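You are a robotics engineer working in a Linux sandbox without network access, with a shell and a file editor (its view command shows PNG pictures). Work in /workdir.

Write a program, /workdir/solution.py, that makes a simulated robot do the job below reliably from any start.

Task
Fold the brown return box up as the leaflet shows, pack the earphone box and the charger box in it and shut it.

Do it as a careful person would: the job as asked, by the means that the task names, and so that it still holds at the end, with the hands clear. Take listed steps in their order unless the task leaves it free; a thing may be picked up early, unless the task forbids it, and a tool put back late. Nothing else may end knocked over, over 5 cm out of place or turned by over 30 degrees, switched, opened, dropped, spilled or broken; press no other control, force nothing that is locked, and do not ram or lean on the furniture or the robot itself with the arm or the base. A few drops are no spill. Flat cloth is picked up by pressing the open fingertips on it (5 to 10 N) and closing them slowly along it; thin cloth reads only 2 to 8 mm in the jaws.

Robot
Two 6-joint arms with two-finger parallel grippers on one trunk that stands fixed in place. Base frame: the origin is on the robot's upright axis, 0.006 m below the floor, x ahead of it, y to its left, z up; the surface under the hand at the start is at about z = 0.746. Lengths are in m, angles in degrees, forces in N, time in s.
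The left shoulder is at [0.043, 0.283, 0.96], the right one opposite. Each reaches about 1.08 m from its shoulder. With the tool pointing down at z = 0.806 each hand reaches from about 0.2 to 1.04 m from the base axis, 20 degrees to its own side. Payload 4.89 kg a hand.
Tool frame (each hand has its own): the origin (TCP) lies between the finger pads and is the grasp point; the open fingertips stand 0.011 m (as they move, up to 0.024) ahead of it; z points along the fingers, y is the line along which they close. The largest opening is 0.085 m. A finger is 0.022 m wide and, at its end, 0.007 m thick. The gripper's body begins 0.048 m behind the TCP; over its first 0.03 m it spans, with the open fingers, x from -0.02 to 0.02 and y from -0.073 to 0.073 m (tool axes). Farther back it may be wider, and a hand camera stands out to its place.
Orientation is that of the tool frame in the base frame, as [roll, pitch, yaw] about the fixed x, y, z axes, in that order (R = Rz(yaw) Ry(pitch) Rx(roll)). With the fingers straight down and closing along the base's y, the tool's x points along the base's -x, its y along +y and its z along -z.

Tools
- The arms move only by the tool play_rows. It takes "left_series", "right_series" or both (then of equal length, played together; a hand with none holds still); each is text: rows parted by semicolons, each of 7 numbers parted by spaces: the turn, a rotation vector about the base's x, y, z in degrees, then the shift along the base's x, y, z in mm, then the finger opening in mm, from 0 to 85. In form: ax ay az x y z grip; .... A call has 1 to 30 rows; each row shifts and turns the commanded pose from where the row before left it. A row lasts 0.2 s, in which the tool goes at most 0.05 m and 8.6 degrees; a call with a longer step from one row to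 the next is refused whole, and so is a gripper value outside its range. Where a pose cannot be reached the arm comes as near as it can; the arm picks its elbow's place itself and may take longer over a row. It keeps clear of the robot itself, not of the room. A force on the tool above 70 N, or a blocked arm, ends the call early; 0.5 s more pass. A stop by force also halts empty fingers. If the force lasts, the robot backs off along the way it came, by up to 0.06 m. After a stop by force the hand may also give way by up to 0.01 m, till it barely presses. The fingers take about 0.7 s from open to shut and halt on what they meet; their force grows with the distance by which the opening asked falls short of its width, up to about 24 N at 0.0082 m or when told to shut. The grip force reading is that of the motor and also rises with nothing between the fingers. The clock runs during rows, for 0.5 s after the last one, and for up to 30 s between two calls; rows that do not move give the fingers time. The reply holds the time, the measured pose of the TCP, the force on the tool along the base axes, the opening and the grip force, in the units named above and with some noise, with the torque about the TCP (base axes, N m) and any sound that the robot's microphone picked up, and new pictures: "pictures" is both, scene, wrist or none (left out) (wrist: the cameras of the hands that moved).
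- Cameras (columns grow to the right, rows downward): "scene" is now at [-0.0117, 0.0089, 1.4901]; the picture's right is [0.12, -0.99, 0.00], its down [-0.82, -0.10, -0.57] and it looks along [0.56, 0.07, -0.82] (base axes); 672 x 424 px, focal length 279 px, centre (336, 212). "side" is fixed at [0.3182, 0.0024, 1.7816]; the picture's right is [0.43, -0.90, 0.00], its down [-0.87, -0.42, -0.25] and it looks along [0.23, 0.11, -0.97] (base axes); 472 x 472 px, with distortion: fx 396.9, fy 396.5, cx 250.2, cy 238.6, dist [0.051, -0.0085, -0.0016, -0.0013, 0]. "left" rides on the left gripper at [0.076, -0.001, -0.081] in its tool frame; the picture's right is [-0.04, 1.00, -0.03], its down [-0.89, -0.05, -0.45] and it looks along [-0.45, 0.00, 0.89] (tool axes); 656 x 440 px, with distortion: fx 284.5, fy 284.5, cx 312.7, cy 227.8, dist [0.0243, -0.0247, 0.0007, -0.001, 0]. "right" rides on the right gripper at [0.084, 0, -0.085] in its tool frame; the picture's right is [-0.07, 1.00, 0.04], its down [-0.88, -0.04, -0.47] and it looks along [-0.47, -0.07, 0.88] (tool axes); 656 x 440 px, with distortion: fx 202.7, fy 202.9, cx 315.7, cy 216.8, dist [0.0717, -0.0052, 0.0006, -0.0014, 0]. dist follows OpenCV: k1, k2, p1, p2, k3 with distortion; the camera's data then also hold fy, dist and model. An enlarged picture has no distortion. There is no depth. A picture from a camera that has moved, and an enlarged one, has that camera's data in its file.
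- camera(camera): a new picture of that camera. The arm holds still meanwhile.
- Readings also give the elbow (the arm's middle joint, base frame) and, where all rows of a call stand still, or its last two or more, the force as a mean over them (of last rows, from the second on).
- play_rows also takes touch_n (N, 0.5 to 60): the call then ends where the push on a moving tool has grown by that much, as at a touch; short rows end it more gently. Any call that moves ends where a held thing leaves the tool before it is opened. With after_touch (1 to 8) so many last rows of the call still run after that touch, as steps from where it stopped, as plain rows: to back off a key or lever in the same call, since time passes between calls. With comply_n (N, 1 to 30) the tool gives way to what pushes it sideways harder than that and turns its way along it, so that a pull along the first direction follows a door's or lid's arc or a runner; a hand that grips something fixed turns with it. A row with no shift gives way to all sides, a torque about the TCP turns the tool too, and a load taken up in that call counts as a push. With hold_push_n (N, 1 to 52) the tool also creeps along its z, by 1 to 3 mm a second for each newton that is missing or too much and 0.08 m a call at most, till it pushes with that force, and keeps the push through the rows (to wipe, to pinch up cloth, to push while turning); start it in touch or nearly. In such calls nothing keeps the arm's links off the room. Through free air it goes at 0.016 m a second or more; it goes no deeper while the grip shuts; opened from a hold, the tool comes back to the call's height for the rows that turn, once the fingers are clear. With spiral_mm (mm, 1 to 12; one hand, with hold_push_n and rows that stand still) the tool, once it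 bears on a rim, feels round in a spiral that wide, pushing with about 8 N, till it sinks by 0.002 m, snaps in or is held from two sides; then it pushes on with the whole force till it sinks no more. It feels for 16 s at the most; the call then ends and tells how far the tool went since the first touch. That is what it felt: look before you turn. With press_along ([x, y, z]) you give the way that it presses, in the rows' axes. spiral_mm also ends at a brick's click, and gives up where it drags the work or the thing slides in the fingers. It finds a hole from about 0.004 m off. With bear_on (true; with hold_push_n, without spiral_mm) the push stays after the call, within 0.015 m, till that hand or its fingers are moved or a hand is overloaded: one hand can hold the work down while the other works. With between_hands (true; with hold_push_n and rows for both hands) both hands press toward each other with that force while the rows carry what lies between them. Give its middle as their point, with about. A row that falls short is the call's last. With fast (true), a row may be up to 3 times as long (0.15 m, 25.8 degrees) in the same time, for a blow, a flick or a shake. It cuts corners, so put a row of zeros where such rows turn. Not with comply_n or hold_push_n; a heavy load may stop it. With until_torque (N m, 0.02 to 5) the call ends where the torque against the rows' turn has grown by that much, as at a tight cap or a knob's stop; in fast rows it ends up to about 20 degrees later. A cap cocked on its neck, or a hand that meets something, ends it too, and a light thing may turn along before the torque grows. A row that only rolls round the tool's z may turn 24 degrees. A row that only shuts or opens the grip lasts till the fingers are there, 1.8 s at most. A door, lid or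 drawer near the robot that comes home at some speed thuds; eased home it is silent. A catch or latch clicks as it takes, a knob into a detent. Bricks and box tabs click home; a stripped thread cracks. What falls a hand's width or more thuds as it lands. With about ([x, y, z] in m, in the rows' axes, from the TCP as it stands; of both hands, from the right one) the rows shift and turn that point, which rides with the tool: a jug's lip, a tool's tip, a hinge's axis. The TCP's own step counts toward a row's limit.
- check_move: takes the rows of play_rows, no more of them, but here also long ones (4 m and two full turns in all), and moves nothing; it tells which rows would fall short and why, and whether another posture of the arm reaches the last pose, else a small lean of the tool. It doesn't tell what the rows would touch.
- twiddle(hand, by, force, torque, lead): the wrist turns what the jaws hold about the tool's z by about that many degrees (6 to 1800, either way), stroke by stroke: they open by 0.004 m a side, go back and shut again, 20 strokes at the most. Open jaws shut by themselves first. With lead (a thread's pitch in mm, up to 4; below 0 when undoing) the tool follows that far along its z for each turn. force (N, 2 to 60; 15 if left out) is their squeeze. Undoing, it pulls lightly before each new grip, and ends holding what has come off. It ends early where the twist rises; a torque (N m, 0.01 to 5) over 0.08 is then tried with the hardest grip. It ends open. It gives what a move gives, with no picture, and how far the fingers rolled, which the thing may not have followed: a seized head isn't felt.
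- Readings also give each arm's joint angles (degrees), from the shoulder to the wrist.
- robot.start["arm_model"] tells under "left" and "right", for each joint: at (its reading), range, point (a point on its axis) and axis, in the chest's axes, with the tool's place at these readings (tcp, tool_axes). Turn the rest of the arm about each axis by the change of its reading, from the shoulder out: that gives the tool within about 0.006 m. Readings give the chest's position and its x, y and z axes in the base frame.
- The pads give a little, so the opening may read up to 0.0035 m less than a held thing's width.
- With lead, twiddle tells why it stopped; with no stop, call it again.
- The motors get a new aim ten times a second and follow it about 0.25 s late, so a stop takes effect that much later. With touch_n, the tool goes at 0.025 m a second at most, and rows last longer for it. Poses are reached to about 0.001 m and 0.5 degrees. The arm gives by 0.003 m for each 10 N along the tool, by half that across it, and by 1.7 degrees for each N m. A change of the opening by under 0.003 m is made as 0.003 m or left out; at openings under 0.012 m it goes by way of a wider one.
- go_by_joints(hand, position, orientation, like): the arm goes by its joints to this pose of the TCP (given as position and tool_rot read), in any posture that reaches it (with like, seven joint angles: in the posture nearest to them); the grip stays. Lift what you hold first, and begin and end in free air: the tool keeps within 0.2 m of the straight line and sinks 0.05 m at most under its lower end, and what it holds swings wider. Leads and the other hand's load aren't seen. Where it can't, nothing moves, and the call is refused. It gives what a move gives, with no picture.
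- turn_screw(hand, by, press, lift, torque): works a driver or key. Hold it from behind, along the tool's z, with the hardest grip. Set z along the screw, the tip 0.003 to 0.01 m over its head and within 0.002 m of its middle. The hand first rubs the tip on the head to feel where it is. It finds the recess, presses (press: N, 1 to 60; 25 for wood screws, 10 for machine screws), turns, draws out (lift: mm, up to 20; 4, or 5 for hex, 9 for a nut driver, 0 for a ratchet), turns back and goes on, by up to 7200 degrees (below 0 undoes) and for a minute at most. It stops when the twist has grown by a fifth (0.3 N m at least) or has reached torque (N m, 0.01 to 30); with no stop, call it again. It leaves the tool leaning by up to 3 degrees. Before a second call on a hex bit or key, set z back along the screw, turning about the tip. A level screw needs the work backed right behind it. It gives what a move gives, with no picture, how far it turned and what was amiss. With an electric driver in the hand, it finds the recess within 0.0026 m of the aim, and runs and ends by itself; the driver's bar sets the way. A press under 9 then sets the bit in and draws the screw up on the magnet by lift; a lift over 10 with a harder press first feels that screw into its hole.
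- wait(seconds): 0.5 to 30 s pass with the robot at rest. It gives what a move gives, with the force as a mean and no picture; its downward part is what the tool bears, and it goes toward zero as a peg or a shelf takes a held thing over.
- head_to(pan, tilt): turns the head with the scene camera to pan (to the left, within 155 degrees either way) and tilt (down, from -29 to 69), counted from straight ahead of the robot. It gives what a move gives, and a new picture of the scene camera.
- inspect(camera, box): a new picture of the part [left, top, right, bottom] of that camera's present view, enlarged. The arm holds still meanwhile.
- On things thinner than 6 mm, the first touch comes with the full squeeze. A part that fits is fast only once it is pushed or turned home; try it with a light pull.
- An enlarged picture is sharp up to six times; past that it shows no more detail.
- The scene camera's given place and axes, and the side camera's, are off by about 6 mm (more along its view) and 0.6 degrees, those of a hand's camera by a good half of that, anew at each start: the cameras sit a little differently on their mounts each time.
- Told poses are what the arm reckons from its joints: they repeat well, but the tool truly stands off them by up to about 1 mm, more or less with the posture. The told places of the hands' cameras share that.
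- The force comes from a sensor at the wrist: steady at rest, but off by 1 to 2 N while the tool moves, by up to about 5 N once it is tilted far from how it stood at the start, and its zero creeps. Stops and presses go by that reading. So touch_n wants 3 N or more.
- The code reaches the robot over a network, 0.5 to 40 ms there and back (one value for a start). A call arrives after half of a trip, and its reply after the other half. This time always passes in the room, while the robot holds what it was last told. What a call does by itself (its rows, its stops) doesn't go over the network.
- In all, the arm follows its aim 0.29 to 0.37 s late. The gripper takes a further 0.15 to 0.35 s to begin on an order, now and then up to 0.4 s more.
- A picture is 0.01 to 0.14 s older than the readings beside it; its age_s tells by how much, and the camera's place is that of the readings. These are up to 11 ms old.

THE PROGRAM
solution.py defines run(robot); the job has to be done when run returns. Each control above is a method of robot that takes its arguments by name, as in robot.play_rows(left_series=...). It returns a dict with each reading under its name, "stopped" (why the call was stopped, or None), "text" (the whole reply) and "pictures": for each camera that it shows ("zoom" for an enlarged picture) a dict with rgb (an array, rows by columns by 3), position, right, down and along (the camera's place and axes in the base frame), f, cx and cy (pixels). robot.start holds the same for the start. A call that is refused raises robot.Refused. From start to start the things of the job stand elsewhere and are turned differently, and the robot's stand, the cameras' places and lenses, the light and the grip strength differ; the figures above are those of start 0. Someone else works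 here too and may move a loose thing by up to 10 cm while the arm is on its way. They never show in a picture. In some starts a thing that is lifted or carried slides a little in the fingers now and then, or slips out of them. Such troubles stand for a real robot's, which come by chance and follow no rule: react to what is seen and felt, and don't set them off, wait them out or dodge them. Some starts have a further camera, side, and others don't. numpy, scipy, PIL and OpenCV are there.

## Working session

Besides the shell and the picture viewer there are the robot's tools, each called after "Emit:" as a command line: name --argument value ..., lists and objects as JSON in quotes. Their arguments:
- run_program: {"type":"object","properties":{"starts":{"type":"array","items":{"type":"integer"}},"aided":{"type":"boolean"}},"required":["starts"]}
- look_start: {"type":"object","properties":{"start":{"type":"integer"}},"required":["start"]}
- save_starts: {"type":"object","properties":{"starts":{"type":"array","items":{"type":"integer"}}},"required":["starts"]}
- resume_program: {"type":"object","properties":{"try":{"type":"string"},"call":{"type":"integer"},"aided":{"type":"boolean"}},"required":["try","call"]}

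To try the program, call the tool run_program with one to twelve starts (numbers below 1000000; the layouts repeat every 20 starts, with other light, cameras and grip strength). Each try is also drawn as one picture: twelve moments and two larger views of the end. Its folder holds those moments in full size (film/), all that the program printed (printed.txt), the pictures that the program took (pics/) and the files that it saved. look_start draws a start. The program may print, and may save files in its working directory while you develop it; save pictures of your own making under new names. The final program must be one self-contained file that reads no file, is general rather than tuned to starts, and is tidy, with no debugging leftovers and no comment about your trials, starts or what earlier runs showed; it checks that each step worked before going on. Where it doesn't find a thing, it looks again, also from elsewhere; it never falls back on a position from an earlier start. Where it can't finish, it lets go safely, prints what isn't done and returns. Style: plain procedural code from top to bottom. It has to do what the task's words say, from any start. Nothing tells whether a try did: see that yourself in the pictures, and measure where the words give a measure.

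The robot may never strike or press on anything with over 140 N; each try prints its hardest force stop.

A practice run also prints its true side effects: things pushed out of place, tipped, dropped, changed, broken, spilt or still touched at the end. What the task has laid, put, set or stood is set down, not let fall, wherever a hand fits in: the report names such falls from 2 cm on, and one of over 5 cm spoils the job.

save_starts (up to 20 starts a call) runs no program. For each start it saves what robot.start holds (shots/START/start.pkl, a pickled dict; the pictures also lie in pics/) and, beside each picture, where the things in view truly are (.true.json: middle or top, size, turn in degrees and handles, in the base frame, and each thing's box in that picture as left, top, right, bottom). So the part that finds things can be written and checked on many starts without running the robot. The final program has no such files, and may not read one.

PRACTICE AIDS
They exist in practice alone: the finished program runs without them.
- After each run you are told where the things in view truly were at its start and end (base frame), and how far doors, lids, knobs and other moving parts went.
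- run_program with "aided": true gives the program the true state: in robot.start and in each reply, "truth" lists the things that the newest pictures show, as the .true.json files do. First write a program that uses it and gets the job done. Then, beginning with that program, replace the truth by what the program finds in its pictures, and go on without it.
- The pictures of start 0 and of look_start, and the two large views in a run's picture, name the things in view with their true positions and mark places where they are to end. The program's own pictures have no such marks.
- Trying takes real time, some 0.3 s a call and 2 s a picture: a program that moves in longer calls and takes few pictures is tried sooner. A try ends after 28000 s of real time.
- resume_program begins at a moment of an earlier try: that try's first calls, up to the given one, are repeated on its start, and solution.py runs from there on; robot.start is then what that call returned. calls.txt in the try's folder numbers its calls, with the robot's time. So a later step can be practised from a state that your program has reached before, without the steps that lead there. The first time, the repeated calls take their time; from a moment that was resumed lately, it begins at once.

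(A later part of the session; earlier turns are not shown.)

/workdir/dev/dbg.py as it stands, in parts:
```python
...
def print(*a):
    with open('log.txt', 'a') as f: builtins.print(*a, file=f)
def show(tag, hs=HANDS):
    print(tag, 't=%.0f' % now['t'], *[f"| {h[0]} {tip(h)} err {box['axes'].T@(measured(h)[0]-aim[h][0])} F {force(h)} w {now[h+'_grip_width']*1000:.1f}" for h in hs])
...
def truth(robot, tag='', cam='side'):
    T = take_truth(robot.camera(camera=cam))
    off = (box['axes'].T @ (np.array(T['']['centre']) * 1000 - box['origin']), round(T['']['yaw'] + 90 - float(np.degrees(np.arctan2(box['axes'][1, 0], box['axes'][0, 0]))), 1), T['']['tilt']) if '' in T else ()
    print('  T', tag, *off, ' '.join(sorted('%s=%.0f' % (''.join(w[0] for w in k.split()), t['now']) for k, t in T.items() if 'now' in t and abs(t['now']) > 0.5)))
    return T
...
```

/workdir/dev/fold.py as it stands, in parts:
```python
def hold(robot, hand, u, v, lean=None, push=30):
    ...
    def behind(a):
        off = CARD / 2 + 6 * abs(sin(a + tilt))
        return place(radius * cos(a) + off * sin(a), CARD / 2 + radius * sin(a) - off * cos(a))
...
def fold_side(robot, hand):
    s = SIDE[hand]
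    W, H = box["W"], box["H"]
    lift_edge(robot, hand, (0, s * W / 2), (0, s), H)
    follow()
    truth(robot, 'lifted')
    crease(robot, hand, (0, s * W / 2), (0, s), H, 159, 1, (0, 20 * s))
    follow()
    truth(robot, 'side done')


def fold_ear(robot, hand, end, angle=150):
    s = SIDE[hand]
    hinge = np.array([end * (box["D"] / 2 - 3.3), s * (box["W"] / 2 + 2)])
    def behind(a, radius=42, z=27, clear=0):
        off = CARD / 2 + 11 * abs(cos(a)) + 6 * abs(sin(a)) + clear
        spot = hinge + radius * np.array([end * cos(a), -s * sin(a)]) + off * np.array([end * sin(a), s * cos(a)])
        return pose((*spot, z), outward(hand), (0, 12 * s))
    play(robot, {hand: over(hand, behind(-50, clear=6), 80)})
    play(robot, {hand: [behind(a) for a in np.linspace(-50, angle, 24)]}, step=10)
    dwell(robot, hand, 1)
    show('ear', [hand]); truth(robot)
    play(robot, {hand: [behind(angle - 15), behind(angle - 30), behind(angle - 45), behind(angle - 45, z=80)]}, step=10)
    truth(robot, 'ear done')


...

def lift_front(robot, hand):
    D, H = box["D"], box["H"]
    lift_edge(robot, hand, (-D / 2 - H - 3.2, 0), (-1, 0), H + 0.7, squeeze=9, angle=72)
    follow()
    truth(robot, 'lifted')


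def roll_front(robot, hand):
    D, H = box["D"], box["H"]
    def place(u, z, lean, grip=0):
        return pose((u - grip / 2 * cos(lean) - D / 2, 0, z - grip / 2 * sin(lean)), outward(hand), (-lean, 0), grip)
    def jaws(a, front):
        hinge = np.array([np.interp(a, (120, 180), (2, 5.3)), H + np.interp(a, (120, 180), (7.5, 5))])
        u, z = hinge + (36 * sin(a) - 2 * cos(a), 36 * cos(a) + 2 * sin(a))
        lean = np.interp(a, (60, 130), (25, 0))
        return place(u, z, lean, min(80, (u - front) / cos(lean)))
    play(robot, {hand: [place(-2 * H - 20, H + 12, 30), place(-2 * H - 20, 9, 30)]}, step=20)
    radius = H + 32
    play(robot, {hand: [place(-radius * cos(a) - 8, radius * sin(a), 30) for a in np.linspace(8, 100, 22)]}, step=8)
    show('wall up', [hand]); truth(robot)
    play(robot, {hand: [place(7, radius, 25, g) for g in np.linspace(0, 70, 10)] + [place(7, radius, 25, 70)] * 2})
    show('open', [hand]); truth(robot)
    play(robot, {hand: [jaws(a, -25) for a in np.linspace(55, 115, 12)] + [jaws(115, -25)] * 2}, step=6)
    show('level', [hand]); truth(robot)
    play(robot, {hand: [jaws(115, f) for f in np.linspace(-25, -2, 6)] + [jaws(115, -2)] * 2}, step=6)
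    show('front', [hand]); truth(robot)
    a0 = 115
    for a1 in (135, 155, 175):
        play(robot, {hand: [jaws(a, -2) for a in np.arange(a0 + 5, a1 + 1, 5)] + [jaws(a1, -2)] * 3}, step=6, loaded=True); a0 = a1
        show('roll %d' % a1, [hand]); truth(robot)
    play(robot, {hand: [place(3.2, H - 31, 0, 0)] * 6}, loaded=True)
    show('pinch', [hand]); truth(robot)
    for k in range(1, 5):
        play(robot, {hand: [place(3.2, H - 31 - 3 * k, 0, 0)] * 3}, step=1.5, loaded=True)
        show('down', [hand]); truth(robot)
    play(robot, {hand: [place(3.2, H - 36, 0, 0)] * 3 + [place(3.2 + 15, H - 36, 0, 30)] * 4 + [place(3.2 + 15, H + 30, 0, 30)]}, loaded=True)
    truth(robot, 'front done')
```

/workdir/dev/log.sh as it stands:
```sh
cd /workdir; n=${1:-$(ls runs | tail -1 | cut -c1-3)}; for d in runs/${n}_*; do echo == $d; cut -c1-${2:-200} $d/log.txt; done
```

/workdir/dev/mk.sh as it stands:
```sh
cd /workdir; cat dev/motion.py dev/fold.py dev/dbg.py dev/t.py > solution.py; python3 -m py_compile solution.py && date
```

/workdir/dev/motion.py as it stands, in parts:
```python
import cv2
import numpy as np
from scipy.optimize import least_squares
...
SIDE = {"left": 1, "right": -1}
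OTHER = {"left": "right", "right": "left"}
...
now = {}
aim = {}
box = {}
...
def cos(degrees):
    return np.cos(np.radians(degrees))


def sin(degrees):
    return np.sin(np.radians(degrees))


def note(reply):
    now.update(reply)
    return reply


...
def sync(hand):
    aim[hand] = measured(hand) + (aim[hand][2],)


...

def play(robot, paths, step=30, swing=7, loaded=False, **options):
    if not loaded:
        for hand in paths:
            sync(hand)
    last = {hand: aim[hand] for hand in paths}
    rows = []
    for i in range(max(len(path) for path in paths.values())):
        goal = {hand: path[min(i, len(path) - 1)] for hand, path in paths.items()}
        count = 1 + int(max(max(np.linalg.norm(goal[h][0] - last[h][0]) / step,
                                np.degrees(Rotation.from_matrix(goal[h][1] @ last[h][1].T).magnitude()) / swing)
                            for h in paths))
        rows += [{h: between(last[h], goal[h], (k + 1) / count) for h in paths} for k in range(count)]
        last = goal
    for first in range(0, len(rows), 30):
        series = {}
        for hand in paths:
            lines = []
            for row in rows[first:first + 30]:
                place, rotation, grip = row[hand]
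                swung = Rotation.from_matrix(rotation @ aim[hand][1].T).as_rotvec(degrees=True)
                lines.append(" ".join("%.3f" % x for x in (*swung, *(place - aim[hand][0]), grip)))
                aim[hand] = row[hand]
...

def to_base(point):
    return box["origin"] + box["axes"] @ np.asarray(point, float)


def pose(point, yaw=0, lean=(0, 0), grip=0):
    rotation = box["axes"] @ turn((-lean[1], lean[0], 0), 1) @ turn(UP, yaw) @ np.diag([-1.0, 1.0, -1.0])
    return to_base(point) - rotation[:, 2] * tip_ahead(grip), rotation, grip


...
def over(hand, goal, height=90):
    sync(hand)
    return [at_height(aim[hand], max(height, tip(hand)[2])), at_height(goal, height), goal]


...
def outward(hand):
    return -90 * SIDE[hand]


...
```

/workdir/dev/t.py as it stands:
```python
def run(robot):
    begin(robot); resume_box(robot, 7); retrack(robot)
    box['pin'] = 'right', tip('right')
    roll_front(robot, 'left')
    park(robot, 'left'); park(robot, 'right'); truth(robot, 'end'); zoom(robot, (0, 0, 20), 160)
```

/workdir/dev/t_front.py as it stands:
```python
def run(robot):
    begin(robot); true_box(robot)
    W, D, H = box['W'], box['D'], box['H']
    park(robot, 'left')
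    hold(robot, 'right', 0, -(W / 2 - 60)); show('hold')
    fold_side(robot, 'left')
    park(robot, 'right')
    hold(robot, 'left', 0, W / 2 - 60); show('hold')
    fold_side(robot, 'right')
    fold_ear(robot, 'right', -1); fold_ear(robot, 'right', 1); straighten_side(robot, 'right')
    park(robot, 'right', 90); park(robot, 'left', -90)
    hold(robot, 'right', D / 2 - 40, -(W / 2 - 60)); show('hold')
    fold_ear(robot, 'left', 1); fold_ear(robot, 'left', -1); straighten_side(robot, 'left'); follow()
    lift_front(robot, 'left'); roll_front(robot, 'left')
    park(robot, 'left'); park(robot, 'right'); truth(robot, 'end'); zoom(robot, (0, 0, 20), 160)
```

Emit:
resume_program --try "runs/016_start7" --call 79 --aided true

```text
start 7: the program ran to its end; ended at 222 s after 33 calls; force stops 0; side effects: none; picture: runs/017_start7/film.png
truly, at the start (base frame, m): brown return box middle [0.466, -0.011, 0.738], turned -86.0 degrees; earphone box middle [0.401, 0.253, 0.745], turned -80.0 degrees; brown return box inside top [0.468, -0.011, 0.739], turned -86.0 degrees; charger box middle [0.525, -0.25, 0.745], turned 172.0 degrees; brown return box left back ear middle [0.553, 0.101, 0.738], turned to 0.0 degrees (shut 90.0, open 0.0); brown return box left lid wing middle [0.647, 0.096, 0.738], turned to 0.0 degrees (shut 90.0, open 0.0); brown return box left side middle [0.459, 0.095, 0.738], turned to -0.0 degrees (shut 90.0, open 0.0); brown return box back wall middle [0.561, -0.005, 0.738], turned to -0.0 degrees (shut 90.0, open 0.0); brown return box lid middle [0.651, 0.001, 0.738], turned to 0.0 degrees (shut 90.0, open 0.0); brown return box left front ear middle [0.365, 0.089, 0.738], turned to -0.0 degrees (shut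 90.0, open 0.0); brown return box right back ear middle [0.567, -0.111, 0.738], turned to 0.0 degrees (shut 90.0, open 0.0); brown return box right side middle [0.473, -0.117, 0.738], turned to -0.0 degrees (shut 90.0, open 0.0); brown return box lid flap middle [0.736, 0.007, 0.738], turned to 0.0 degrees (shut 90.0, open 0.0); leaflet middle [0.884, 0.293, 0.869], turned -77.0 degrees; brown return box right lid wing middle [0.66, -0.094, 0.738], turned to 0.0 degrees (shut 90.0, open 0.0); brown return box right front ear middle [0.379, -0.124, 0.738], turned to -0.0 degrees (shut 90.0, open 0.0)
truly, at the end (base frame, m): brown return box middle [0.466, -0.012, 0.738], turned -87.0 degrees; earphone box middle [0.401, 0.253, 0.745], turned -80.0 degrees; brown return box inside top [0.468, -0.012, 0.739], turned -87.0 degrees; charger box middle [0.525, -0.25, 0.745], turned 172.0 degrees; brown return box right side middle [0.472, -0.097, 0.763], turned to 81.7 degrees (shut 90.0, open 0.0); brown return box left side middle [0.461, 0.072, 0.763], turned to 81.7 degrees (shut 90.0, open 0.0); brown return box right front ear middle [0.399, -0.074, 0.767], turned to 80.3 degrees (shut 90.0, open 0.0); brown return box right back ear middle [0.541, -0.065, 0.767], turned to 79.1 degrees (shut 90.0, open 0.0); brown return box left front ear middle [0.392, 0.041, 0.767], turned to 80.3 degrees (shut 90.0, open 0.0); brown return box left back ear middle [0.534, 0.048, 0.767], turned to 80.6 degrees (shut 90.0, open 0.0); brown return box inner wall middle [0.372, -0.018, 0.805], turned to 55.5 degrees (shut 90.0, open 0.0); brown return box right lid wing middle [0.66, -0.096, 0.738], turned to 0.0 degrees (shut 90.0, open 0.0); brown return box wall top middle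 [0.363, -0.019, 0.78], turned to 9.6 degrees (shut 90.0, open 0.0); brown return box left lid wing middle [0.649, 0.094, 0.738], turned to -0.0 degrees (shut 90.0, open 0.0); brown return box front wall middle [0.381, -0.018, 0.757], turned to 50.3 degrees (shut 90.0, open 0.0); brown return box back wall middle [0.562, -0.007, 0.738], turned to 0.1 degrees (shut 90.0, open 0.0)
truly, parts that move: brown return box left back ear turns from 90 (shut) to 0 (open) degrees: 0 at the start, -56.9 to 148.1 on the way, 80.6 at the end; brown return box left lid wing turns from 90 (shut) to 0 (open) degrees: 0 at the start, 0 to 0 on the way, -0 at the end; brown return box left side turns from 90 (shut) to 0 (open) degrees: -0 at the start, -0 to 154.5 on the way, 81.7 at the end; brown return box back wall turns from 90 (shut) to 0 (open) degrees: -0 at the start, -0 to 0.1 on the way, 0.1 at the end; brown return box lid turns from 90 (shut) to 0 (open) degrees: 0 at the start, -0.1 to 0 on the way, -0.1 at the end; brown return box left front ear turns from 90 (shut) to 0 (open) degrees: -0 at the start, -57.3 to 145.4 on the way, 80.3 at the end; brown return box right back ear turns from 90 (shut) to 0 (open) degrees: 0 at the start, -53.8 to 145.8 on the way, 79.1 at the end; brown return box right side turns from 90 (shut) to 0 (open) degrees: -0 at the start, -0 to 153.6 on the way, 81.7 at the end
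```

```bash
cd /workdir && sh dev/log.sh
```

```text
== runs/017_start7
   TEXT taken
wall up t=186 | l [-63.    0.   82.7] err [-0.1 -0.   0.5] F [-1.1  0.5  3.3] w 0.0
  T  [0.  0.  1.4] 0.2 0 fw=71 iw=44 lbe=81 lfe=85 ls=80 rbe=79 rfe=85 rs=80 wt=19
open t=189 | l [-94.3  -0.4  69. ] err [-0.1 -0.3  0.3] F [-0.2  0.   3.7] w 70.0
  T  [0.  0.  1.4] 0.2 0 fw=76 iw=38 lbe=81 lfe=86 ls=79 rbe=79 rfe=86 rs=79 wt=16
level t=193 | l [-63.4   0.2  43.6] err [0.9 0.2 0.8] F [ 0.6 -0.6  5.1] w 64.4
  T  [0.  0.  1.4] 0.2 0 fw=79 iw=72 lbe=81 lfe=87 ls=79 rbe=79 rfe=87 rs=79 wt=23
front t=196 | l [-54.   -0.   42.7] err [-1.  -0.1 -1.1] F [-1.5  2.8  3.8] w 41.1
  T  [0.  0.  1.4] 0.2 0 fw=90 iw=73 lbe=81 lfe=92 ls=79 rbe=79 rfe=92 rs=79 wt=17
roll 135 t=198 | l [-56.8  -0.4  37.8] err [-0.9 -0.4  3.5] F [-2.9  1.5 13.3] w 36.7
  T  [0.  0.  1.4] 0.2 0 fw=91 iw=74 lbe=81 lfe=95 ls=79 rbe=79 rfe=95 rs=79 wt=17
roll 155 t=200 | l [-60.5  -1.1  32.5] err [-0.4 -1.   6.7] F [-2.5  3.9 21.2] w 34.0
  T  [0.  0.  1.4] 0.2 0 fw=90 iw=74 lbe=81 lfe=92 ls=79 rbe=79 rfe=92 rs=79 wt=17
roll 175 t=202 | l [-63.6  -1.1  27. ] err [ 1.7 -1.   6. ] F [ 5.   1.9 18.7] w 35.2
  T  [0.  0.  1.4] 0.2 0 fw=86 iw=83 lbe=81 lfe=89 ls=79 rbe=79 rfe=89 rs=79 wt=19
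pinch t=204 | l [-64.   -1.2  26.9] err [ 2.2 -1.1  6.4] F [ 5.7  1.7 18. ] w 35.2
  T  [0.  0.  1.4] 0.2 0 fw=86 iw=84 lbe=81 lfe=89 ls=79 rbe=79 rfe=89 rs=79 wt=18
down t=206 | l [-63.9  -1.5  23.9] err [ 2.2 -1.4  6.4] F [ 6.   2.7 20.4] w 35.2
  T  [0.  0.  1.4] 0.2 0 fw=87 iw=91 lbe=81 lfe=89 ls=80 rbe=79 rfe=89 rs=80 wt=15
down t=207 | l [-63.9  -1.5  21. ] err [ 2.2 -1.4  6.5] F [ 5.6  2.5 19.6] w 35.2
  T  [0.  0.  1.4] 0.2 0 fw=87 iw=95 lbe=81 lfe=89 ls=81 rbe=79 rfe=89 rs=81 wt=15
down t=209 | l [-63.8  -1.6  18.5] err [ 2.4 -1.5  7. ] F [ 5.6  2.2 20.2] w 35.2
  T  [0.  0.  1.4] 0.2 0 fw=87 iw=98 lbe=81 lfe=89 ls=81 rbe=79 rfe=89 rs=81 wt=15
down t=210 | l [-64.   -1.6  18.4] err [ 2.2 -1.5  9.9] F [ 3.8  4.4 29. ] w 35.2
  T  [0.  0.  1.4] 0.2 0 fw=87 iw=97 lbe=81 lfe=89 ls=82 rbe=79 rfe=89 rs=82 wt=17
   STOPPED stopped in row 4 (left hand): the held thing left the tool; the commanded pose is now the measured one
  T front done [0.  0.  1.4] 0.2 0 fw=87 iw=94 lbe=81 lfe=89 ls=82 rbe=79 rfe=89 rs=82 wt=17
  T end [-1.   0.1  1.4] -0.8 0 fw=50 iw=56 lbe=81 lfe=80 ls=82 rbe=79 rfe=80 rs=82 wt=10
```

```bash
cd /workdir && python3 - <<'E'
s=open('dev/fold.py').read()
a=s.index('    def jaws(a, front)'); b=s.index("    play(robot, {hand: [place(-2 * H - 20, H + 12, 30)")
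s=s[:a]+'''    def jaws(a, spare=0):
        hinge = np.array([np.interp(a, (120, 180), (2, 5.3)), H + np.interp(a, (120, 180), (7.5, 5))])
        radius = np.interp(a, (90, 150), (27, 34))
        u, z = hinge + (radius * sin(a) - 2 * cos(a), radius * cos(a) + 2 * sin(a))
        lean = np.degrees(np.arctan2(max(0, z - H + 11), u + 2))
        return place(u, z, lean, (u + 2) / cos(lean) + spare)
'''+s[b:]
a=s.index("    play(robot, {hand: [place(7, radius, 25, g)"); b=s.index("    play(robot, {hand: [place(3.2, H - 31, 0, 0)] * 6}")
s=s[:a]+'''    play(robot, {hand: [place(7, radius, 33, g) for g in np.linspace(0, 62, 8)] + [place(7, radius, 33, 62)] * 2})
    show('open', [hand]); truth(robot)
    play(robot, {hand: [jaws(77, 22)] * 3}, step=5)
    show('level', [hand]); truth(robot)
    play(robot, {hand: [jaws(77, f) for f in np.linspace(22, 0, 6)] + [jaws(77)] * 2}, step=6)
    show('front', [hand]); truth(robot)
    a0 = 75
    for a1 in (95, 115, 135, 155, 175):
        play(robot, {hand: [jaws(a) for a in np.arange(a0 + 5, a1 + 1, 5)] + [jaws(a1)] * 3}, step=6, loaded=True); a0 = a1
        show('roll %d %.1f' % (a1, jaws(a1)[2]), [hand]); truth(robot)
'''+s[b:]
open('dev/fold.py','w').write(s)
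E
sh dev/mk.sh
```

```text
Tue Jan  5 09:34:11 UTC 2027
```

Emit:
resume_program --try "runs/016_start7" --call 79 --aided true

```text
start 7: the program ran to its end; ended at 225 s after 37 calls; force stops 0; side effects: none; picture: runs/018_start7/film.png
truly, at the start (base frame, m): brown return box middle [0.466, -0.011, 0.738], turned -86.0 degrees; earphone box middle [0.401, 0.253, 0.745], turned -80.0 degrees; brown return box inside top [0.468, -0.011, 0.739], turned -86.0 degrees; charger box middle [0.525, -0.25, 0.745], turned 172.0 degrees; brown return box left back ear middle [0.553, 0.101, 0.738], turned to 0.0 degrees (shut 90.0, open 0.0); brown return box left lid wing middle [0.647, 0.096, 0.738], turned to 0.0 degrees (shut 90.0, open 0.0); brown return box left side middle [0.459, 0.095, 0.738], turned to -0.0 degrees (shut 90.0, open 0.0); brown return box back wall middle [0.561, -0.005, 0.738], turned to -0.0 degrees (shut 90.0, open 0.0); brown return box lid middle [0.651, 0.001, 0.738], turned to 0.0 degrees (shut 90.0, open 0.0); brown return box left front ear middle [0.365, 0.089, 0.738], turned to -0.0 degrees (shut 90.0, open 0.0); brown return box right back ear middle [0.567, -0.111, 0.738], turned to 0.0 degrees (shut 90.0, open 0.0); brown return box right side middle [0.473, -0.117, 0.738], turned to -0.0 degrees (shut 90.0, open 0.0); brown return box lid flap middle [0.736, 0.007, 0.738], turned to 0.0 degrees (shut 90.0, open 0.0); leaflet middle [0.884, 0.293, 0.869], turned -77.0 degrees; brown return box right lid wing middle [0.66, -0.094, 0.738], turned to 0.0 degrees (shut 90.0, open 0.0); brown return box right front ear middle [0.379, -0.124, 0.738], turned to -0.0 degrees (shut 90.0, open 0.0)
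truly, at the end (base frame, m): brown return box middle [0.466, -0.012, 0.738], turned -86.0 degrees; earphone box middle [0.401, 0.253, 0.745], turned -80.0 degrees; brown return box inside top [0.468, -0.012, 0.739], turned -86.0 degrees; charger box middle [0.525, -0.25, 0.745], turned 172.0 degrees; brown return box right side middle [0.472, -0.096, 0.763], turned to 82.8 degrees (shut 90.0, open 0.0); brown return box left side middle [0.461, 0.071, 0.763], turned to 83.3 degrees (shut 90.0, open 0.0); brown return box right front ear middle [0.4, -0.074, 0.766], turned to 81.6 degrees (shut 90.0, open 0.0); brown return box right back ear middle [0.541, -0.064, 0.766], turned to 79.1 degrees (shut 90.0, open 0.0); brown return box left front ear middle [0.392, 0.04, 0.766], turned to 81.9 degrees (shut 90.0, open 0.0); brown return box left back ear middle [0.533, 0.048, 0.766], turned to 80.6 degrees (shut 90.0, open 0.0); brown return box inner wall middle [0.387, -0.017, 0.795], turned to 70.7 degrees (shut 90.0, open 0.0); brown return box right lid wing middle [0.66, -0.095, 0.738], turned to 0.0 degrees (shut 90.0, open 0.0); brown return box wall top middle [0.365, -0.019, 0.781], turned to 32.8 degrees (shut 90.0, open 0.0); brown return box left lid wing middle [0.648, 0.095, 0.738], turned to 0.0 degrees (shut 90.0, open 0.0); brown return box front wall middle [0.381, -0.018, 0.758], turned to 51.8 degrees (shut 90.0, open 0.0); brown return box back wall middle [0.561, -0.006, 0.738], turned to 0.0 degrees (shut 90.0, open 0.0)
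truly, parts that move: brown return box left back ear turns from 90 (shut) to 0 (open) degrees: 0 at the start, 0 to 80.6 on the way, 80.6 at the end; brown return box left lid wing turns from 90 (shut) to 0 (open) degrees: 0 at the start, 0 to 0 on the way, 0 at the end; brown return box left side turns from 90 (shut) to 0 (open) degrees: -0 at the start, -0 to 87.7 on the way, 83.3 at the end; brown return box back wall turns from 90 (shut) to 0 (open) degrees: -0 at the start, -0 to -0 on the way, 0 at the end; brown return box lid turns from 90 (shut) to 0 (open) degrees: 0 at the start, 0 to 0 on the way, -0 at the end; brown return box left front ear turns from 90 (shut) to 0 (open) degrees: -0 at the start, -0 to 92.7 on the way, 81.9 at the end; brown return box right back ear turns from 90 (shut) to 0 (open) degrees: 0 at the start, 0 to 79.1 on the way, 79.1 at the end; brown return box right side turns from 90 (shut) to 0 (open) degrees: -0 at the start, -0 to 87.7 on the way, 82.8 at the end
```

```bash
cd /workdir && sh dev/log.sh
```

```text
== runs/018_start7
   TEXT taken
wall up t=186 | l [-63.5   0.3  83.2] err [-0.4  0.3  1. ] F [-1.2 -1.1  2.3] w 0.0
  T  [ 1.  -0.1  1.4] 0.2 0 fw=71 iw=43 lbe=81 lfe=85 ls=80 rbe=79 rfe=85 rs=80 wt=19
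open t=189 | l [-89.1  -0.2  66.2] err [-0.6 -0.1 -0.4] F [-0.5 -1.2  3. ] w 62.1
  T  [0.  0.  1.4] 0.2 0 fw=76 iw=38 lbe=81 lfe=86 ls=79 rbe=79 rfe=86 rs=79 wt=16
level t=191 | l [-65.   -0.2  47.4] err [-0.2 -0.2  1. ] F [-2.4 -0.2  6. ] w 62.7
  T  [0.  0.  1.4] 0.2 0 fw=82 iw=58 lbe=81 lfe=88 ls=79 rbe=79 rfe=88 rs=79 wt=24
front t=193 | l [-57.1  -0.   51. ] err [-0.5 -0.  -2.7] F [-2.9 -2.1  0.3] w 40.8
  T  [0.  0.  1.4] 0.2 0 fw=84 iw=63 lbe=81 lfe=88 ls=79 rbe=79 rfe=88 rs=79 wt=23
roll 95 36.5 t=195 | l [-55.6   0.4  48. ] err [ 0.   0.3 -1.5] F [-0.3 -0.9  1.2] w 35.2
  T  [0.  0.  1.4] 0.2 0 fw=88 iw=75 lbe=81 lfe=89 ls=79 rbe=79 rfe=89 rs=79 wt=22
roll 115 32.9 t=197 | l [-54.7  -0.1  46.7] err [ 0.6 -0.1  2.3] F [-1.4  1.9  9.3] w 34.0
  T  [0.  0.  1.4] 0.2 0 fw=91 iw=86 lbe=81 lfe=93 ls=80 rbe=79 rfe=93 rs=80 wt=19
roll 135 29.0 t=199 | l [-54.5  -0.   44.7] err [2.3 0.  7.7] F [ 0.2  4.6 22.6] w 30.4
  T  [0.  0.  1.4] 0.2 0 fw=91 iw=100 lbe=81 lfe=92 ls=81 rbe=79 rfe=92 rs=81 wt=18
roll 155 22.1 t=202 | l [-57.9   0.2  39.1] err [ 2.3  0.2 11.5] F [-0.3  6.8 31.3] w 25.2
  T  [0.  0.  1.4] 0.2 0 fw=90 iw=110 lbe=81 lfe=90 ls=83 rbe=79 rfe=90 rs=83 wt=23
roll 175 12.0 t=204 | l [-60.3  -0.2  33.8] err [ 5.  -0.2 10.8] F [ 8.1  5.3 27.5] w 20.4
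  T  [0.  0.  1.4] 0.2 0 fw=90 iw=117 lbe=81 lfe=90 ls=85 rbe=79 rfe=90 rs=85 wt=31
pinch t=207 | l [-65.5  -0.8  24. ] err [ 0.9 -0.8  3.5] F [-0.4  0.  12.7] w 9.2
  T  [0.  0.  1.4] 0.2 0 fw=91 iw=122 lbe=81 lfe=90 ls=87 rbe=79 rfe=90 rs=87 wt=57
down t=208 | l [-65.5  -0.8  23.9] err [ 0.9 -0.8  6.4] F [-1.4  1.2 18.7] w 9.2
  T  [0.  0.  1.4] 0.2 0 fw=90 iw=121 lbe=81 lfe=90 ls=88 rbe=79 rfe=90 rs=88 wt=58
down t=210 | l [-65.5  -0.8  23.9] err [ 0.9 -0.8  9.4] F [-2.5  2.4 26.9] w 9.2
  T  [0.  0.  1.4] 0.2 0 fw=90 iw=121 lbe=81 lfe=90 ls=88 rbe=79 rfe=90 rs=88 wt=58
down t=212 | l [-65.4  -0.8  23.8] err [ 0.9 -0.8 12.3] F [-4.   4.2 34.1] w 9.2
  T  [0.  0.  1.4] 0.2 0 fw=90 iw=120 lbe=81 lfe=90 ls=88 rbe=79 rfe=90 rs=88 wt=59
down t=213 | l [-65.4  -0.9  23.8] err [ 0.9 -0.9 15.3] F [-5.3  5.8 41.7] w 9.2
  T  [0.  0.  1.4] 0.2 0 fw=90 iw=120 lbe=81 lfe=90 ls=88 rbe=79 rfe=90 rs=88 wt=59
  T front done [0.  0.  1.4] 0.2 0 fw=52 iw=71 lbe=81 lfe=82 ls=83 rbe=79 rfe=82 rs=83 wt=33
  T end [-1.   0.1  1.4] 0.2 0 fw=52 iw=71 lbe=81 lfe=82 ls=83 rbe=79 rfe=82 rs=83 wt=33
```

```bash
cd /workdir
python3 - <<'E'
s=open('dev/fold.py').read()
s=s.replace("H, 159, 1, (0, 20 * s))","H, 169, 1, (0, 20 * s))")
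s=s.replace("behind(-50, clear=6)","behind(-70, clear=4)").replace("np.linspace(-50,","np.linspace(-70,")
s=s.replace("def fold_ear(robot, hand, end, angle=150)","def fold_ear(robot, hand, end, angle=160)")
s=s.replace("- D / 2, 0, z - grip","- D / 2, 15 * SIDE[hand], z - grip")
a=s.index("    play(robot, {hand: [place(3.2, H - 31, 0, 0)] * 6}")
s=s[:a]+'''    play(robot, {hand: [place(3.2, H - 33, 0, 0)] * 6}, loaded=True)
    show('pinch', [hand]); truth(robot)
    play(robot, {hand: [place(3.2 + 6, H - 33, 0, 12)] * 4}, loaded=True)
    show('loose', [hand]); truth(robot)
    other = OTHER[hand]; s = SIDE[other]
    top = lambda z: pose((4 - D / 2, s * (box["W"] / 2 - 35), z), outward(other), (0, 26 * s))
    play(robot, {other: over(other, top(H + 22), H + 30)})
    play(robot, {other: [top(H)]}, step=2, touch_n=4)
    show('touch'); truth(robot)
    for push in (10, 20, 30, 40):
        play(robot, {other: [aim[other]] * 5}, hold_push_n=push, press_along=[0, 0, -1], loaded=True)
        show('press'); truth(robot)
    play(robot, {other: [top(H + 40)]})
    play(robot, {hand: [place(3.2 + 15, H - 33, 0, 30)] * 4 + [place(3.2 + 15, H + 30, 0, 30)]}, loaded=True)
    truth(robot, 'front done')
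'''
open('dev/fold.py','w').write(s)
E
cp dev/t_front.py dev/t.py; sh dev/mk.sh
```

```text
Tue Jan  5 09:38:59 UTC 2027
```

Emit:
run_program --starts '[7]' --aided true

```text
start 7: the program ran to its end; ended at 228 s after 121 calls; force stops 0; side effects: none; picture: runs/019_start7/film.png
truly, at the start (base frame, m): brown return box middle [0.466, -0.011, 0.738], turned -86.0 degrees; earphone box middle [0.401, 0.253, 0.745], turned -80.0 degrees; brown return box inside top [0.468, -0.011, 0.739], turned -86.0 degrees; charger box middle [0.525, -0.25, 0.745], turned 172.0 degrees; brown return box left back ear middle [0.553, 0.101, 0.738], turned to 0.0 degrees (shut 90.0, open 0.0); brown return box left lid wing middle [0.647, 0.096, 0.738], turned to 0.0 degrees (shut 90.0, open 0.0); brown return box left side middle [0.459, 0.095, 0.738], turned to -0.0 degrees (shut 90.0, open 0.0); brown return box back wall middle [0.561, -0.005, 0.738], turned to -0.0 degrees (shut 90.0, open 0.0); brown return box lid middle [0.651, 0.001, 0.738], turned to 0.0 degrees (shut 90.0, open 0.0); brown return box left front ear middle [0.365, 0.089, 0.738], turned to -0.0 degrees (shut 90.0, open 0.0); brown return box right back ear middle [0.567, -0.111, 0.738], turned to 0.0 degrees (shut 90.0, open 0.0); brown return box right side middle [0.473, -0.117, 0.738], turned to -0.0 degrees (shut 90.0, open 0.0); brown return box lid flap middle [0.736, 0.007, 0.738], turned to 0.0 degrees (shut 90.0, open 0.0); leaflet middle [0.884, 0.293, 0.869], turned -77.0 degrees; brown return box right lid wing middle [0.66, -0.094, 0.738], turned to 0.0 degrees (shut 90.0, open 0.0); brown return box right front ear middle [0.379, -0.124, 0.738], turned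 to -0.0 degrees (shut 90.0, open 0.0)
truly, at the end (base frame, m): brown return box middle [0.464, 0.01, 0.738], turned -99.0 degrees; earphone box middle [0.401, 0.253, 0.745], turned -80.0 degrees; brown return box inside top [0.466, 0.01, 0.739], turned -99.0 degrees; charger box middle [0.525, -0.25, 0.745], turned 172.0 degrees; brown return box left side middle [0.478, 0.091, 0.763], turned to 87.9 degrees (shut 90.0, open 0.0); brown return box left front ear middle [0.406, 0.075, 0.764], turned to 85.5 degrees (shut 90.0, open 0.0); brown return box right side middle [0.451, -0.071, 0.763], turned to 87.3 degrees (shut 90.0, open 0.0); brown return box inner wall middle [0.387, 0.023, 0.797], turned to 41.4 degrees (shut 90.0, open 0.0); brown return box left back ear middle [0.54, 0.052, 0.764], turned to 86.7 degrees (shut 90.0, open 0.0); brown return box right back ear middle [0.524, -0.054, 0.765], turned to 83.2 degrees (shut 90.0, open 0.0); brown return box wall top middle [0.365, 0.027, 0.781], turned to 55.6 degrees (shut 90.0, open 0.0); brown return box right lid wing middle [0.634, -0.115, 0.738], turned to 1.2 degrees (shut 90.0, open 0.0); brown return box front wall middle [0.38, 0.024, 0.758], turned to 51.4 degrees (shut 90.0, open 0.0); brown return box right front ear middle [0.389, -0.032, 0.764], turned to 86.6 degrees (shut 90.0, open 0.0); brown return box back wall middle [0.558, -0.005, 0.738], turned to -0.4 degrees (shut 90.0, open 0.0); brown return box left lid wing middle [0.666, 0.073, 0.738], turned to 0.2 degrees (shut 90.0, open 0.0)
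truly, parts that move: brown return box left back ear turns from 90 (shut) to 0 (open) degrees: 0 at the start, -74.9 to 159.3 on the way, 86.7 at the end; brown return box left lid wing turns from 90 (shut) to 0 (open) degrees: 0 at the start, 0 to 0.2 on the way, 0.2 at the end; brown return box left side turns from 90 (shut) to 0 (open) degrees: -0 at the start, -0 to 160 on the way, 87.9 at the end; brown return box back wall turns from 90 (shut) to 0 (open) degrees: -0 at the start, -0.4 to 3.7 on the way, -0.4 at the end; brown return box lid turns from 90 (shut) to 0 (open) degrees: 0 at the start, 0 to 2.1 on the way, 0.3 at the end; brown return box left front ear turns from 90 (shut) to 0 (open) degrees: -0 at the start, -75.4 to 154.9 on the way, 85.5 at the end; brown return box right back ear turns from 90 (shut) to 0 (open) degrees: 0 at the start, -74.5 to 153.2 on the way, 83.2 at the end; brown return box right side turns from 90 (shut) to 0 (open) degrees: -0 at the start, -0 to 159.8 on the way, 87.3 at the end
```

```bash
cd /workdir && sh dev/log.sh
```

```text
== runs/019_start7
{'origin': [466.0, -11.0, 736.6], 'axes': [[0.9978, -0.0662, 0.0], [0.0662, 0.9978, 0.0], [0.0, 0.0, 1.0]], 'W': 161.0, 'D': 139.0, 'H': 51.489}
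hold t=11 | l [ -0.5 250.2 139.9] err [-0.5  0.2 -0.1] F [ 0.7 -0.1  0.3] w 0.0 | r [ -0.4 -21.1   6.6] err [ 1.8 -0.1 -0.8] F [-0.7 -0.5 28.5] w 0.0
squeeze -4.8 floor -0.5 t=20 | l [  1.  136.6  -0.1] err [1.1 3.2 0.4] F [-0.9 12.1  3.9] w 0.0
arc t=26 | l [  0.8 105.5  45.7] err [0.9 1.5 2.9] F [0.7 8.4 9.5] w 0.0
  T lifted [-0.3 -0.2  1.4] 0.2 0 ls=31
crease t=36 | l [ 0.6 43.5 16. ] err [0.5 1.4 4.9] F [-3.6  9.2 11.9] w 0.0
  T  [-0.3 -1.2  1.4] 0.2 0 lbe=-75 lfe=-75 ls=160
  T side done [-0.6 -0.3  1.4] 0.2 0 lbe=-38 lfe=-38 ls=87
hold t=52 | l [ 0.5 20.5  7.1] err [ 2.2  0.2 -0.7] F [-0.8 -0.2 29.9] w 0.0 | r [  -1.9 -248.3  129.1] err [ -1.9   1.4 -10.9] F [ 0.2 -0.  -0.3] w 0.0
squeeze -4.7 floor -1.2 t=62 | r [   0.8 -136.8   -0.7] err [ 0.7 -3.2  0.5] F [  1.3 -12.8   2.3] w 0.0
arc t=68 | r [   0.6 -106.5   45.4] err [ 0.6 -2.2  3.2] F [-2.3 -7.8  8.3] w 0.0
  T lifted [-0.7 -0.2  1.4] 0.2 0 lbe=-38 lfe=-38 ls=87 rs=30
crease t=77 | r [  0.6 -43.5  15.8] err [ 0.6 -1.3  4.8] F [-3.7 -6.1 12.8] w 0.0
  T  [-0.7 -0.2  1.4] 0.2 0 lbe=-38 lfe=-38 ls=87 rbe=-74 rfe=-75 rs=160
  T side done [-0.8 -0.7  1.4] 0.2 0 lbe=-38 lfe=-38 ls=87 rbe=-37 rfe=-38 rs=82
ear t=91 | r [-31.4 -54.5  27.6] err [-0.   0.8  0.6] F [ 0.6  0.5 -0.1] w 0.0
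  T  [-0.8 -0.7  1.4] 0.2 0 lbe=-38 lfe=-38 ls=87 rbe=-37 rfe=158 rs=82
  T ear done [-0.8 -0.7  1.4] 0.2 0 lbe=-38 lfe=-38 ls=87 rbe=-37 rfe=86 rs=82
ear t=104 | r [ 31.9 -54.7  28. ] err [0.4 0.6 1. ] F [ 0.7  0.1 -0.3] w 0.0
  T  [-0.8 -0.7  1.4] 0.2 0 lbe=-38 lfe=-38 ls=87 rbe=153 rfe=86 rs=77
  T ear done [-0.8 -0.7  1.4] 0.2 0 lbe=-38 lfe=-38 ls=87 rbe=84 rfe=86 rs=76
hold t=128 | l [ -2.5 249.7 128.4] err [ -2.3  -0.5 -11.6] F [ 0.5 -0.1  0.6] w 0.0 | r [ 30.1 -20.8   6.6] err [ 1.9 -0.  -0.7] F [-1.2 -0.4 30.3] w 0.0
ear t=137 | l [32.  55.4 26.7] err [ 0.5  0.1 -0.3] F [ 0.8 -0.2  0.7] w 0.0
  T  [-0.7  0.3  1.4] 0.2 0 lbe=159 lfe=-38 ls=82 rbe=84 rfe=86 rs=88
  T ear done [-0.7  0.3  1.4] 0.2 0 lbe=87 lfe=-38 ls=82 rbe=84 rfe=86 rs=88
ear t=149 | l [-31.2  54.3  27.5] err [ 0.2 -0.9  0.5] F [-0.2 -0.3  0. ] w 0.0
  T  [-0.7  0.3  1.4] 0.2 0 lbe=87 lfe=155 ls=78 rbe=84 rfe=86 rs=88
  T ear done [-0.7  0.3  1.4] 0.2 0 lbe=87 lfe=85 ls=76 rbe=84 rfe=86 rs=88
squeeze -3.5 floor -0.7 t=169 | l [-181.1   -0.6   -0.2] err [-2.  -0.5  0.5] F [-7.7  1.3  4.7] w 0.0
arc t=175 | l [-147.2   -0.4   49.2] err [-1.8 -0.4  3.6] F [-8.1  3.3 11.2] w 0.0
  T lifted [-0.3  0.3  1.4] 0.2 0 iw=4 lbe=87 lfe=85 ls=88 rbe=84 rfe=86 rs=88 wt=20
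wall up t=184 | l [-62.2  14.7  82.4] err [ 0.9 -0.2  0.2] F [-1.   0.4  3.3] w 0.0
  T  [-0.3  0.3  1.4] 0.2 0 fw=75 iw=13 lbe=87 lfe=88 ls=86 rbe=84 rfe=88 rs=87 wt=41
open t=187 | l [-88.6  15.3  66.7] err [-0.2  0.2  0. ] F [-0.  -0.2  3.6] w 62.1
  T  [-0.3  0.3  1.4] 0.2 0 fw=78 iw=11 lbe=87 lfe=88 ls=86 rbe=84 rfe=88 rs=87 wt=36
level t=190 | l [-65.7  15.7  55.4] err [-1.3  0.7  8.6] F [-5.   4.5 24.6] w 66.5
  T  [-0.3  0.3  1.4] 0.2 0 fw=85 iw=10 lbe=87 lfe=89 ls=86 rbe=84 rfe=89 rs=87 wt=41
front t=192 | l [-55.6  14.7  44. ] err [ 1.5 -0.3 -9.4] F [0.1 0.3 1.3] w 39.9
  T  [-0.3  0.3  1.4] 0.2 0 fw=87 iw=12 lbe=87 lfe=89 ls=88 rbe=84 rfe=89 rs=88 wt=76
   STOPPED stopped in row 7 (left hand): the held thing left the tool; the commanded pose is now the measured one
roll 95 36.5 t=194 | l [-55.   14.6  41.5] err [0. 0. 0.] F [ 0.2 -0.8  4.3] w 35.5
  T  [-0.3  0.3  1.4] 0.2 0 fw=88 iw=14 lbe=87 lfe=90 ls=89 rbe=84 rfe=90 rs=89 wt=86
roll 115 32.9 t=196 | l [-55.4  14.7  45.2] err [ 0.  -0.3  0.8] F [0.5 0.2 3.5] w 32.8
  T  [-0.3  0.3  1.4] 0.2 0 fw=89 iw=13 lbe=87 lfe=90 ls=89 rbe=84 rfe=90 rs=89 wt=88
roll 135 29.0 t=198 | l [-56.3  14.8  38.4] err [ 0.8 -0.2  1.4] F [0.2 0.4 6.7] w 29.9
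  T  [-0.3  0.3  1.4] 0.2 0 fw=90 iw=24 lbe=87 lfe=90 ls=90 rbe=84 rfe=90 rs=90 wt=98
   STOPPED stopped in row 7 (left hand): the held thing left the tool; the commanded pose is now the measured one
roll 155 22.1 t=200 | l [-59.1  14.5  30. ] err [0. 0. 0.] F [3.  0.1 1.1] w 22.8
  T  [-0.3  0.3  1.4] 0.2 0 fw=90 iw=49 lbe=87 lfe=90 ls=90 rbe=84 rfe=90 rs=90 wt=97
roll 175 12.0 t=202 | l [-62.9  14.5  28.9] err [ 2.3 -0.4  5.9] F [ 7.3  0.2 16.1] w 17.2
  T  [-0.3  0.3  1.4] 0.2 0 fw=89 iw=64 lbe=87 lfe=90 ls=90 rbe=84 rfe=90 rs=90 wt=96
pinch t=204 | l [-63.1  14.5  29.2] err [ 2.9 -0.4 10.7] F [ 5.3  2.6 25.9] w 17.2
  T  [-0.3  0.3  1.4] 0.2 0 fw=89 iw=65 lbe=87 lfe=90 ls=90 rbe=84 rfe=90 rs=90 wt=95
loose t=206 | l [-63.4  14.5  29.1] err [ 2.4 -0.4 10.6] F [ 1.4  2.5 27.2] w 16.8
  T  [-0.3  0.3  1.4] 0.2 0 fw=89 iw=71 lbe=87 lfe=90 ls=90 rbe=84 rfe=90 rs=90 wt=91
touch t=210 | l [-63.4  14.7  29.1] err [ 2.3 -0.3 10.6] F [0.7 0.2 1.1] w 16.3 | r [-68.6 -45.2  57.9] err [0. 0. 0.] F [ 0.1 -0.7 -0.1] w 0.0
  T  [-1.2  0.4  1.4] 0.2 0 fw=89 iw=72 lbe=87 lfe=90 ls=90 rbe=84 rfe=90 rs=90 wt=90
press t=212 | l [-63.3  14.5  29.1] err [ 2.4 -0.4 10.6] F [-0.3  0.9  4.5] w 16.3 | r [-68.4 -45.1  57.3] err [ 0.2 -0.  -0.6] F [-2.7 -1.6 12. ] w 0.0
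  T  [-0.3  0.3  1.4] 0.2 0 fw=89 iw=72 lbe=87 lfe=90 ls=90 rbe=84 rfe=90 rs=90 wt=90
press t=213 | l [-63.3  14.5  29.2] err [ 2.4 -0.4 10.7] F [2.  0.5 0.7] w 16.3 | r [-68.3 -45.2  57.2] err [ 0.2 -0.  -0.7] F [-5.  -1.4 22.1] w 0.0
  T  [-0.3  0.3  1.4] 0.2 0 fw=89 iw=72 lbe=87 lfe=90 ls=90 rbe=84 rfe=90 rs=90 wt=90
press t=215 | l [-63.5  14.5  29.2] err [ 2.3 -0.5 10.7] F [2.1 0.7 0.7] w 16.3 | r [-68.2 -45.2  57.1] err [ 0.3 -0.  -0.8] F [-6.7 -1.7 30.8] w 0.0
  T  [-0.3  0.3  1.4] 0.2 0 fw=89 iw=72 lbe=87 lfe=90 ls=90 rbe=84 rfe=90 rs=90 wt=90
press t=216 | l [-63.5  14.4  29.3] err [ 2.3 -0.5 10.8] F [2.3 0.4 0.2] w 16.3 | r [-68.2 -45.2  57. ] err [ 0.2 -0.1 -0.9] F [-8.9 -2.  39.3] w 0.0
  T  [-0.3  0.3  1.4] 0.2 0 fw=89 iw=72 lbe=87 lfe=90 ls=90 rbe=84 rfe=90 rs=90 wt=90
  T front done [-6.3 14.7 46.4] -3.8 23 bw=4 fw=85 iw=59 l=2 lbe=87 lfe=89 ls=90 rbe=83 rfe=89 rlw=2 rs=90 wt=74
  T end [-2.9 21.5  1.4] -12.8 0 fw=51 iw=41 lbe=87 lfe=86 ls=88 rbe=83 rfe=87 rlw=1 rs=87 wt=56
```

```bash
cd /workdir
python3 - <<'E'
s=open('dev/motion.py').read()
a=s.index("    for first in range(0, len(rows), 30):"); b=s.index("def to_base")
s=s[:a]+'''    while rows:
        series = {}
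        for hand in paths:
            lines = []
            for row in rows[:30]:
                place, rotation, grip = row[hand]
                swung = Rotation.from_matrix(rotation @ aim[hand][1].T).as_rotvec(degrees=True)
                lines.append(" ".join("%.3f" % x for x in (*swung, *(place - aim[hand][0]), grip)))
                aim[hand] = row[hand]
            series[hand + "_series"] = "; ".join(lines)
        stopped = note(robot.play_rows(**series, **options))["stopped"]
        if stopped:
            for hand in paths:
                sync(hand)
            if "left the tool" in stopped and not carrying:
                rest = rows[int(re.search(r"\\d+", stopped).group()):] or rows[-1:]
                return play(robot, {hand: [row[hand] for row in rest] for hand in paths}, **options)
            return stopped
        rows = rows[30:]
    return None


'''+s[b:]
s=s.replace("loaded=False, **options","loaded=False, carrying=False, **options").replace("import cv2\n","import re\n\nimport cv2\n")
open('dev/motion.py','w').write(s)
s=open('dev/fold.py').read()
a=s.index("    def jaws(a, spare=0)")
s=s[:a]+'''    def swing(radius, first, last):
        return [place(-radius * cos(a) - 7, max(9, radius * sin(a)), 30) for a in np.linspace(first, last, 14)]
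    play(robot, {hand: [place(-2 * H - 20, H + 12, 30), place(-2 * H - 20, 9, 30)]}, step=20)
    play(robot, {hand: swing(H + 32, 8, 75)}, step=8)
    show('push 1', [hand]); truth(robot)
    play(robot, {hand: swing(H + 32, 75, 20)[::2] + swing(H + 13, 20, 92)}, step=12)
    show('push 2', [hand]); truth(robot)
    play(robot, {hand: [place(7, H + 12, 30)] * 3}, step=4)
    show('a 45', [hand]); truth(robot)
    play(robot, {hand: [place(7, H + 12, 30, g) for g in (10, 20, 30, 40, 40, 40)]}, loaded=True)
    show('open', [hand]); truth(robot)
    reach = 6.5 + 0.42 * H
    for P in [(16, H + 3, 30, 40), (22, H - 3, 25, 40), (28, H - 14, 15, 38), (reach + 2, H - 26, 0, reach + 5), (reach, 11, 0, reach + 2)]:
        play(robot, {hand: [place(*P)] * 3}, step=4, swing=4, loaded=True)
        show('P %s' % np.array(P), [hand]); truth(robot)
    for g in (22, 16, 10):
        play(robot, {hand: [place(g - 1.5, 12, 0, g)] * 4}, step=2, loaded=True)
        show('close %d' % g, [hand]); truth(robot)
    play(robot, {hand: [place(3.2, 12, 0, 0)] * 6}, loaded=True)
    show('pinch', [hand]); truth(robot); print(now['text'])
    play(robot, {hand: [place(3.2 + 10, 12, 0, 20)] * 4}, loaded=True)
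    show('loose', [hand]); truth(robot)
    play(robot, {hand: [place(3.2 + 10, H + 30, 0, 20)]})
    truth(robot, 'front done')
'''
open('dev/fold.py','w').write(s)
s=open('dev/t_front.py').read()
s=s.replace("    lift_front(","    hold(robot, 'right', D / 2 - 12, 0); lift_front(")
open('dev/t_front.py','w').write(s)
E
cp dev/t_front.py dev/t.py; sh dev/mk.sh
```

```text
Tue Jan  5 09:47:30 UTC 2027
```

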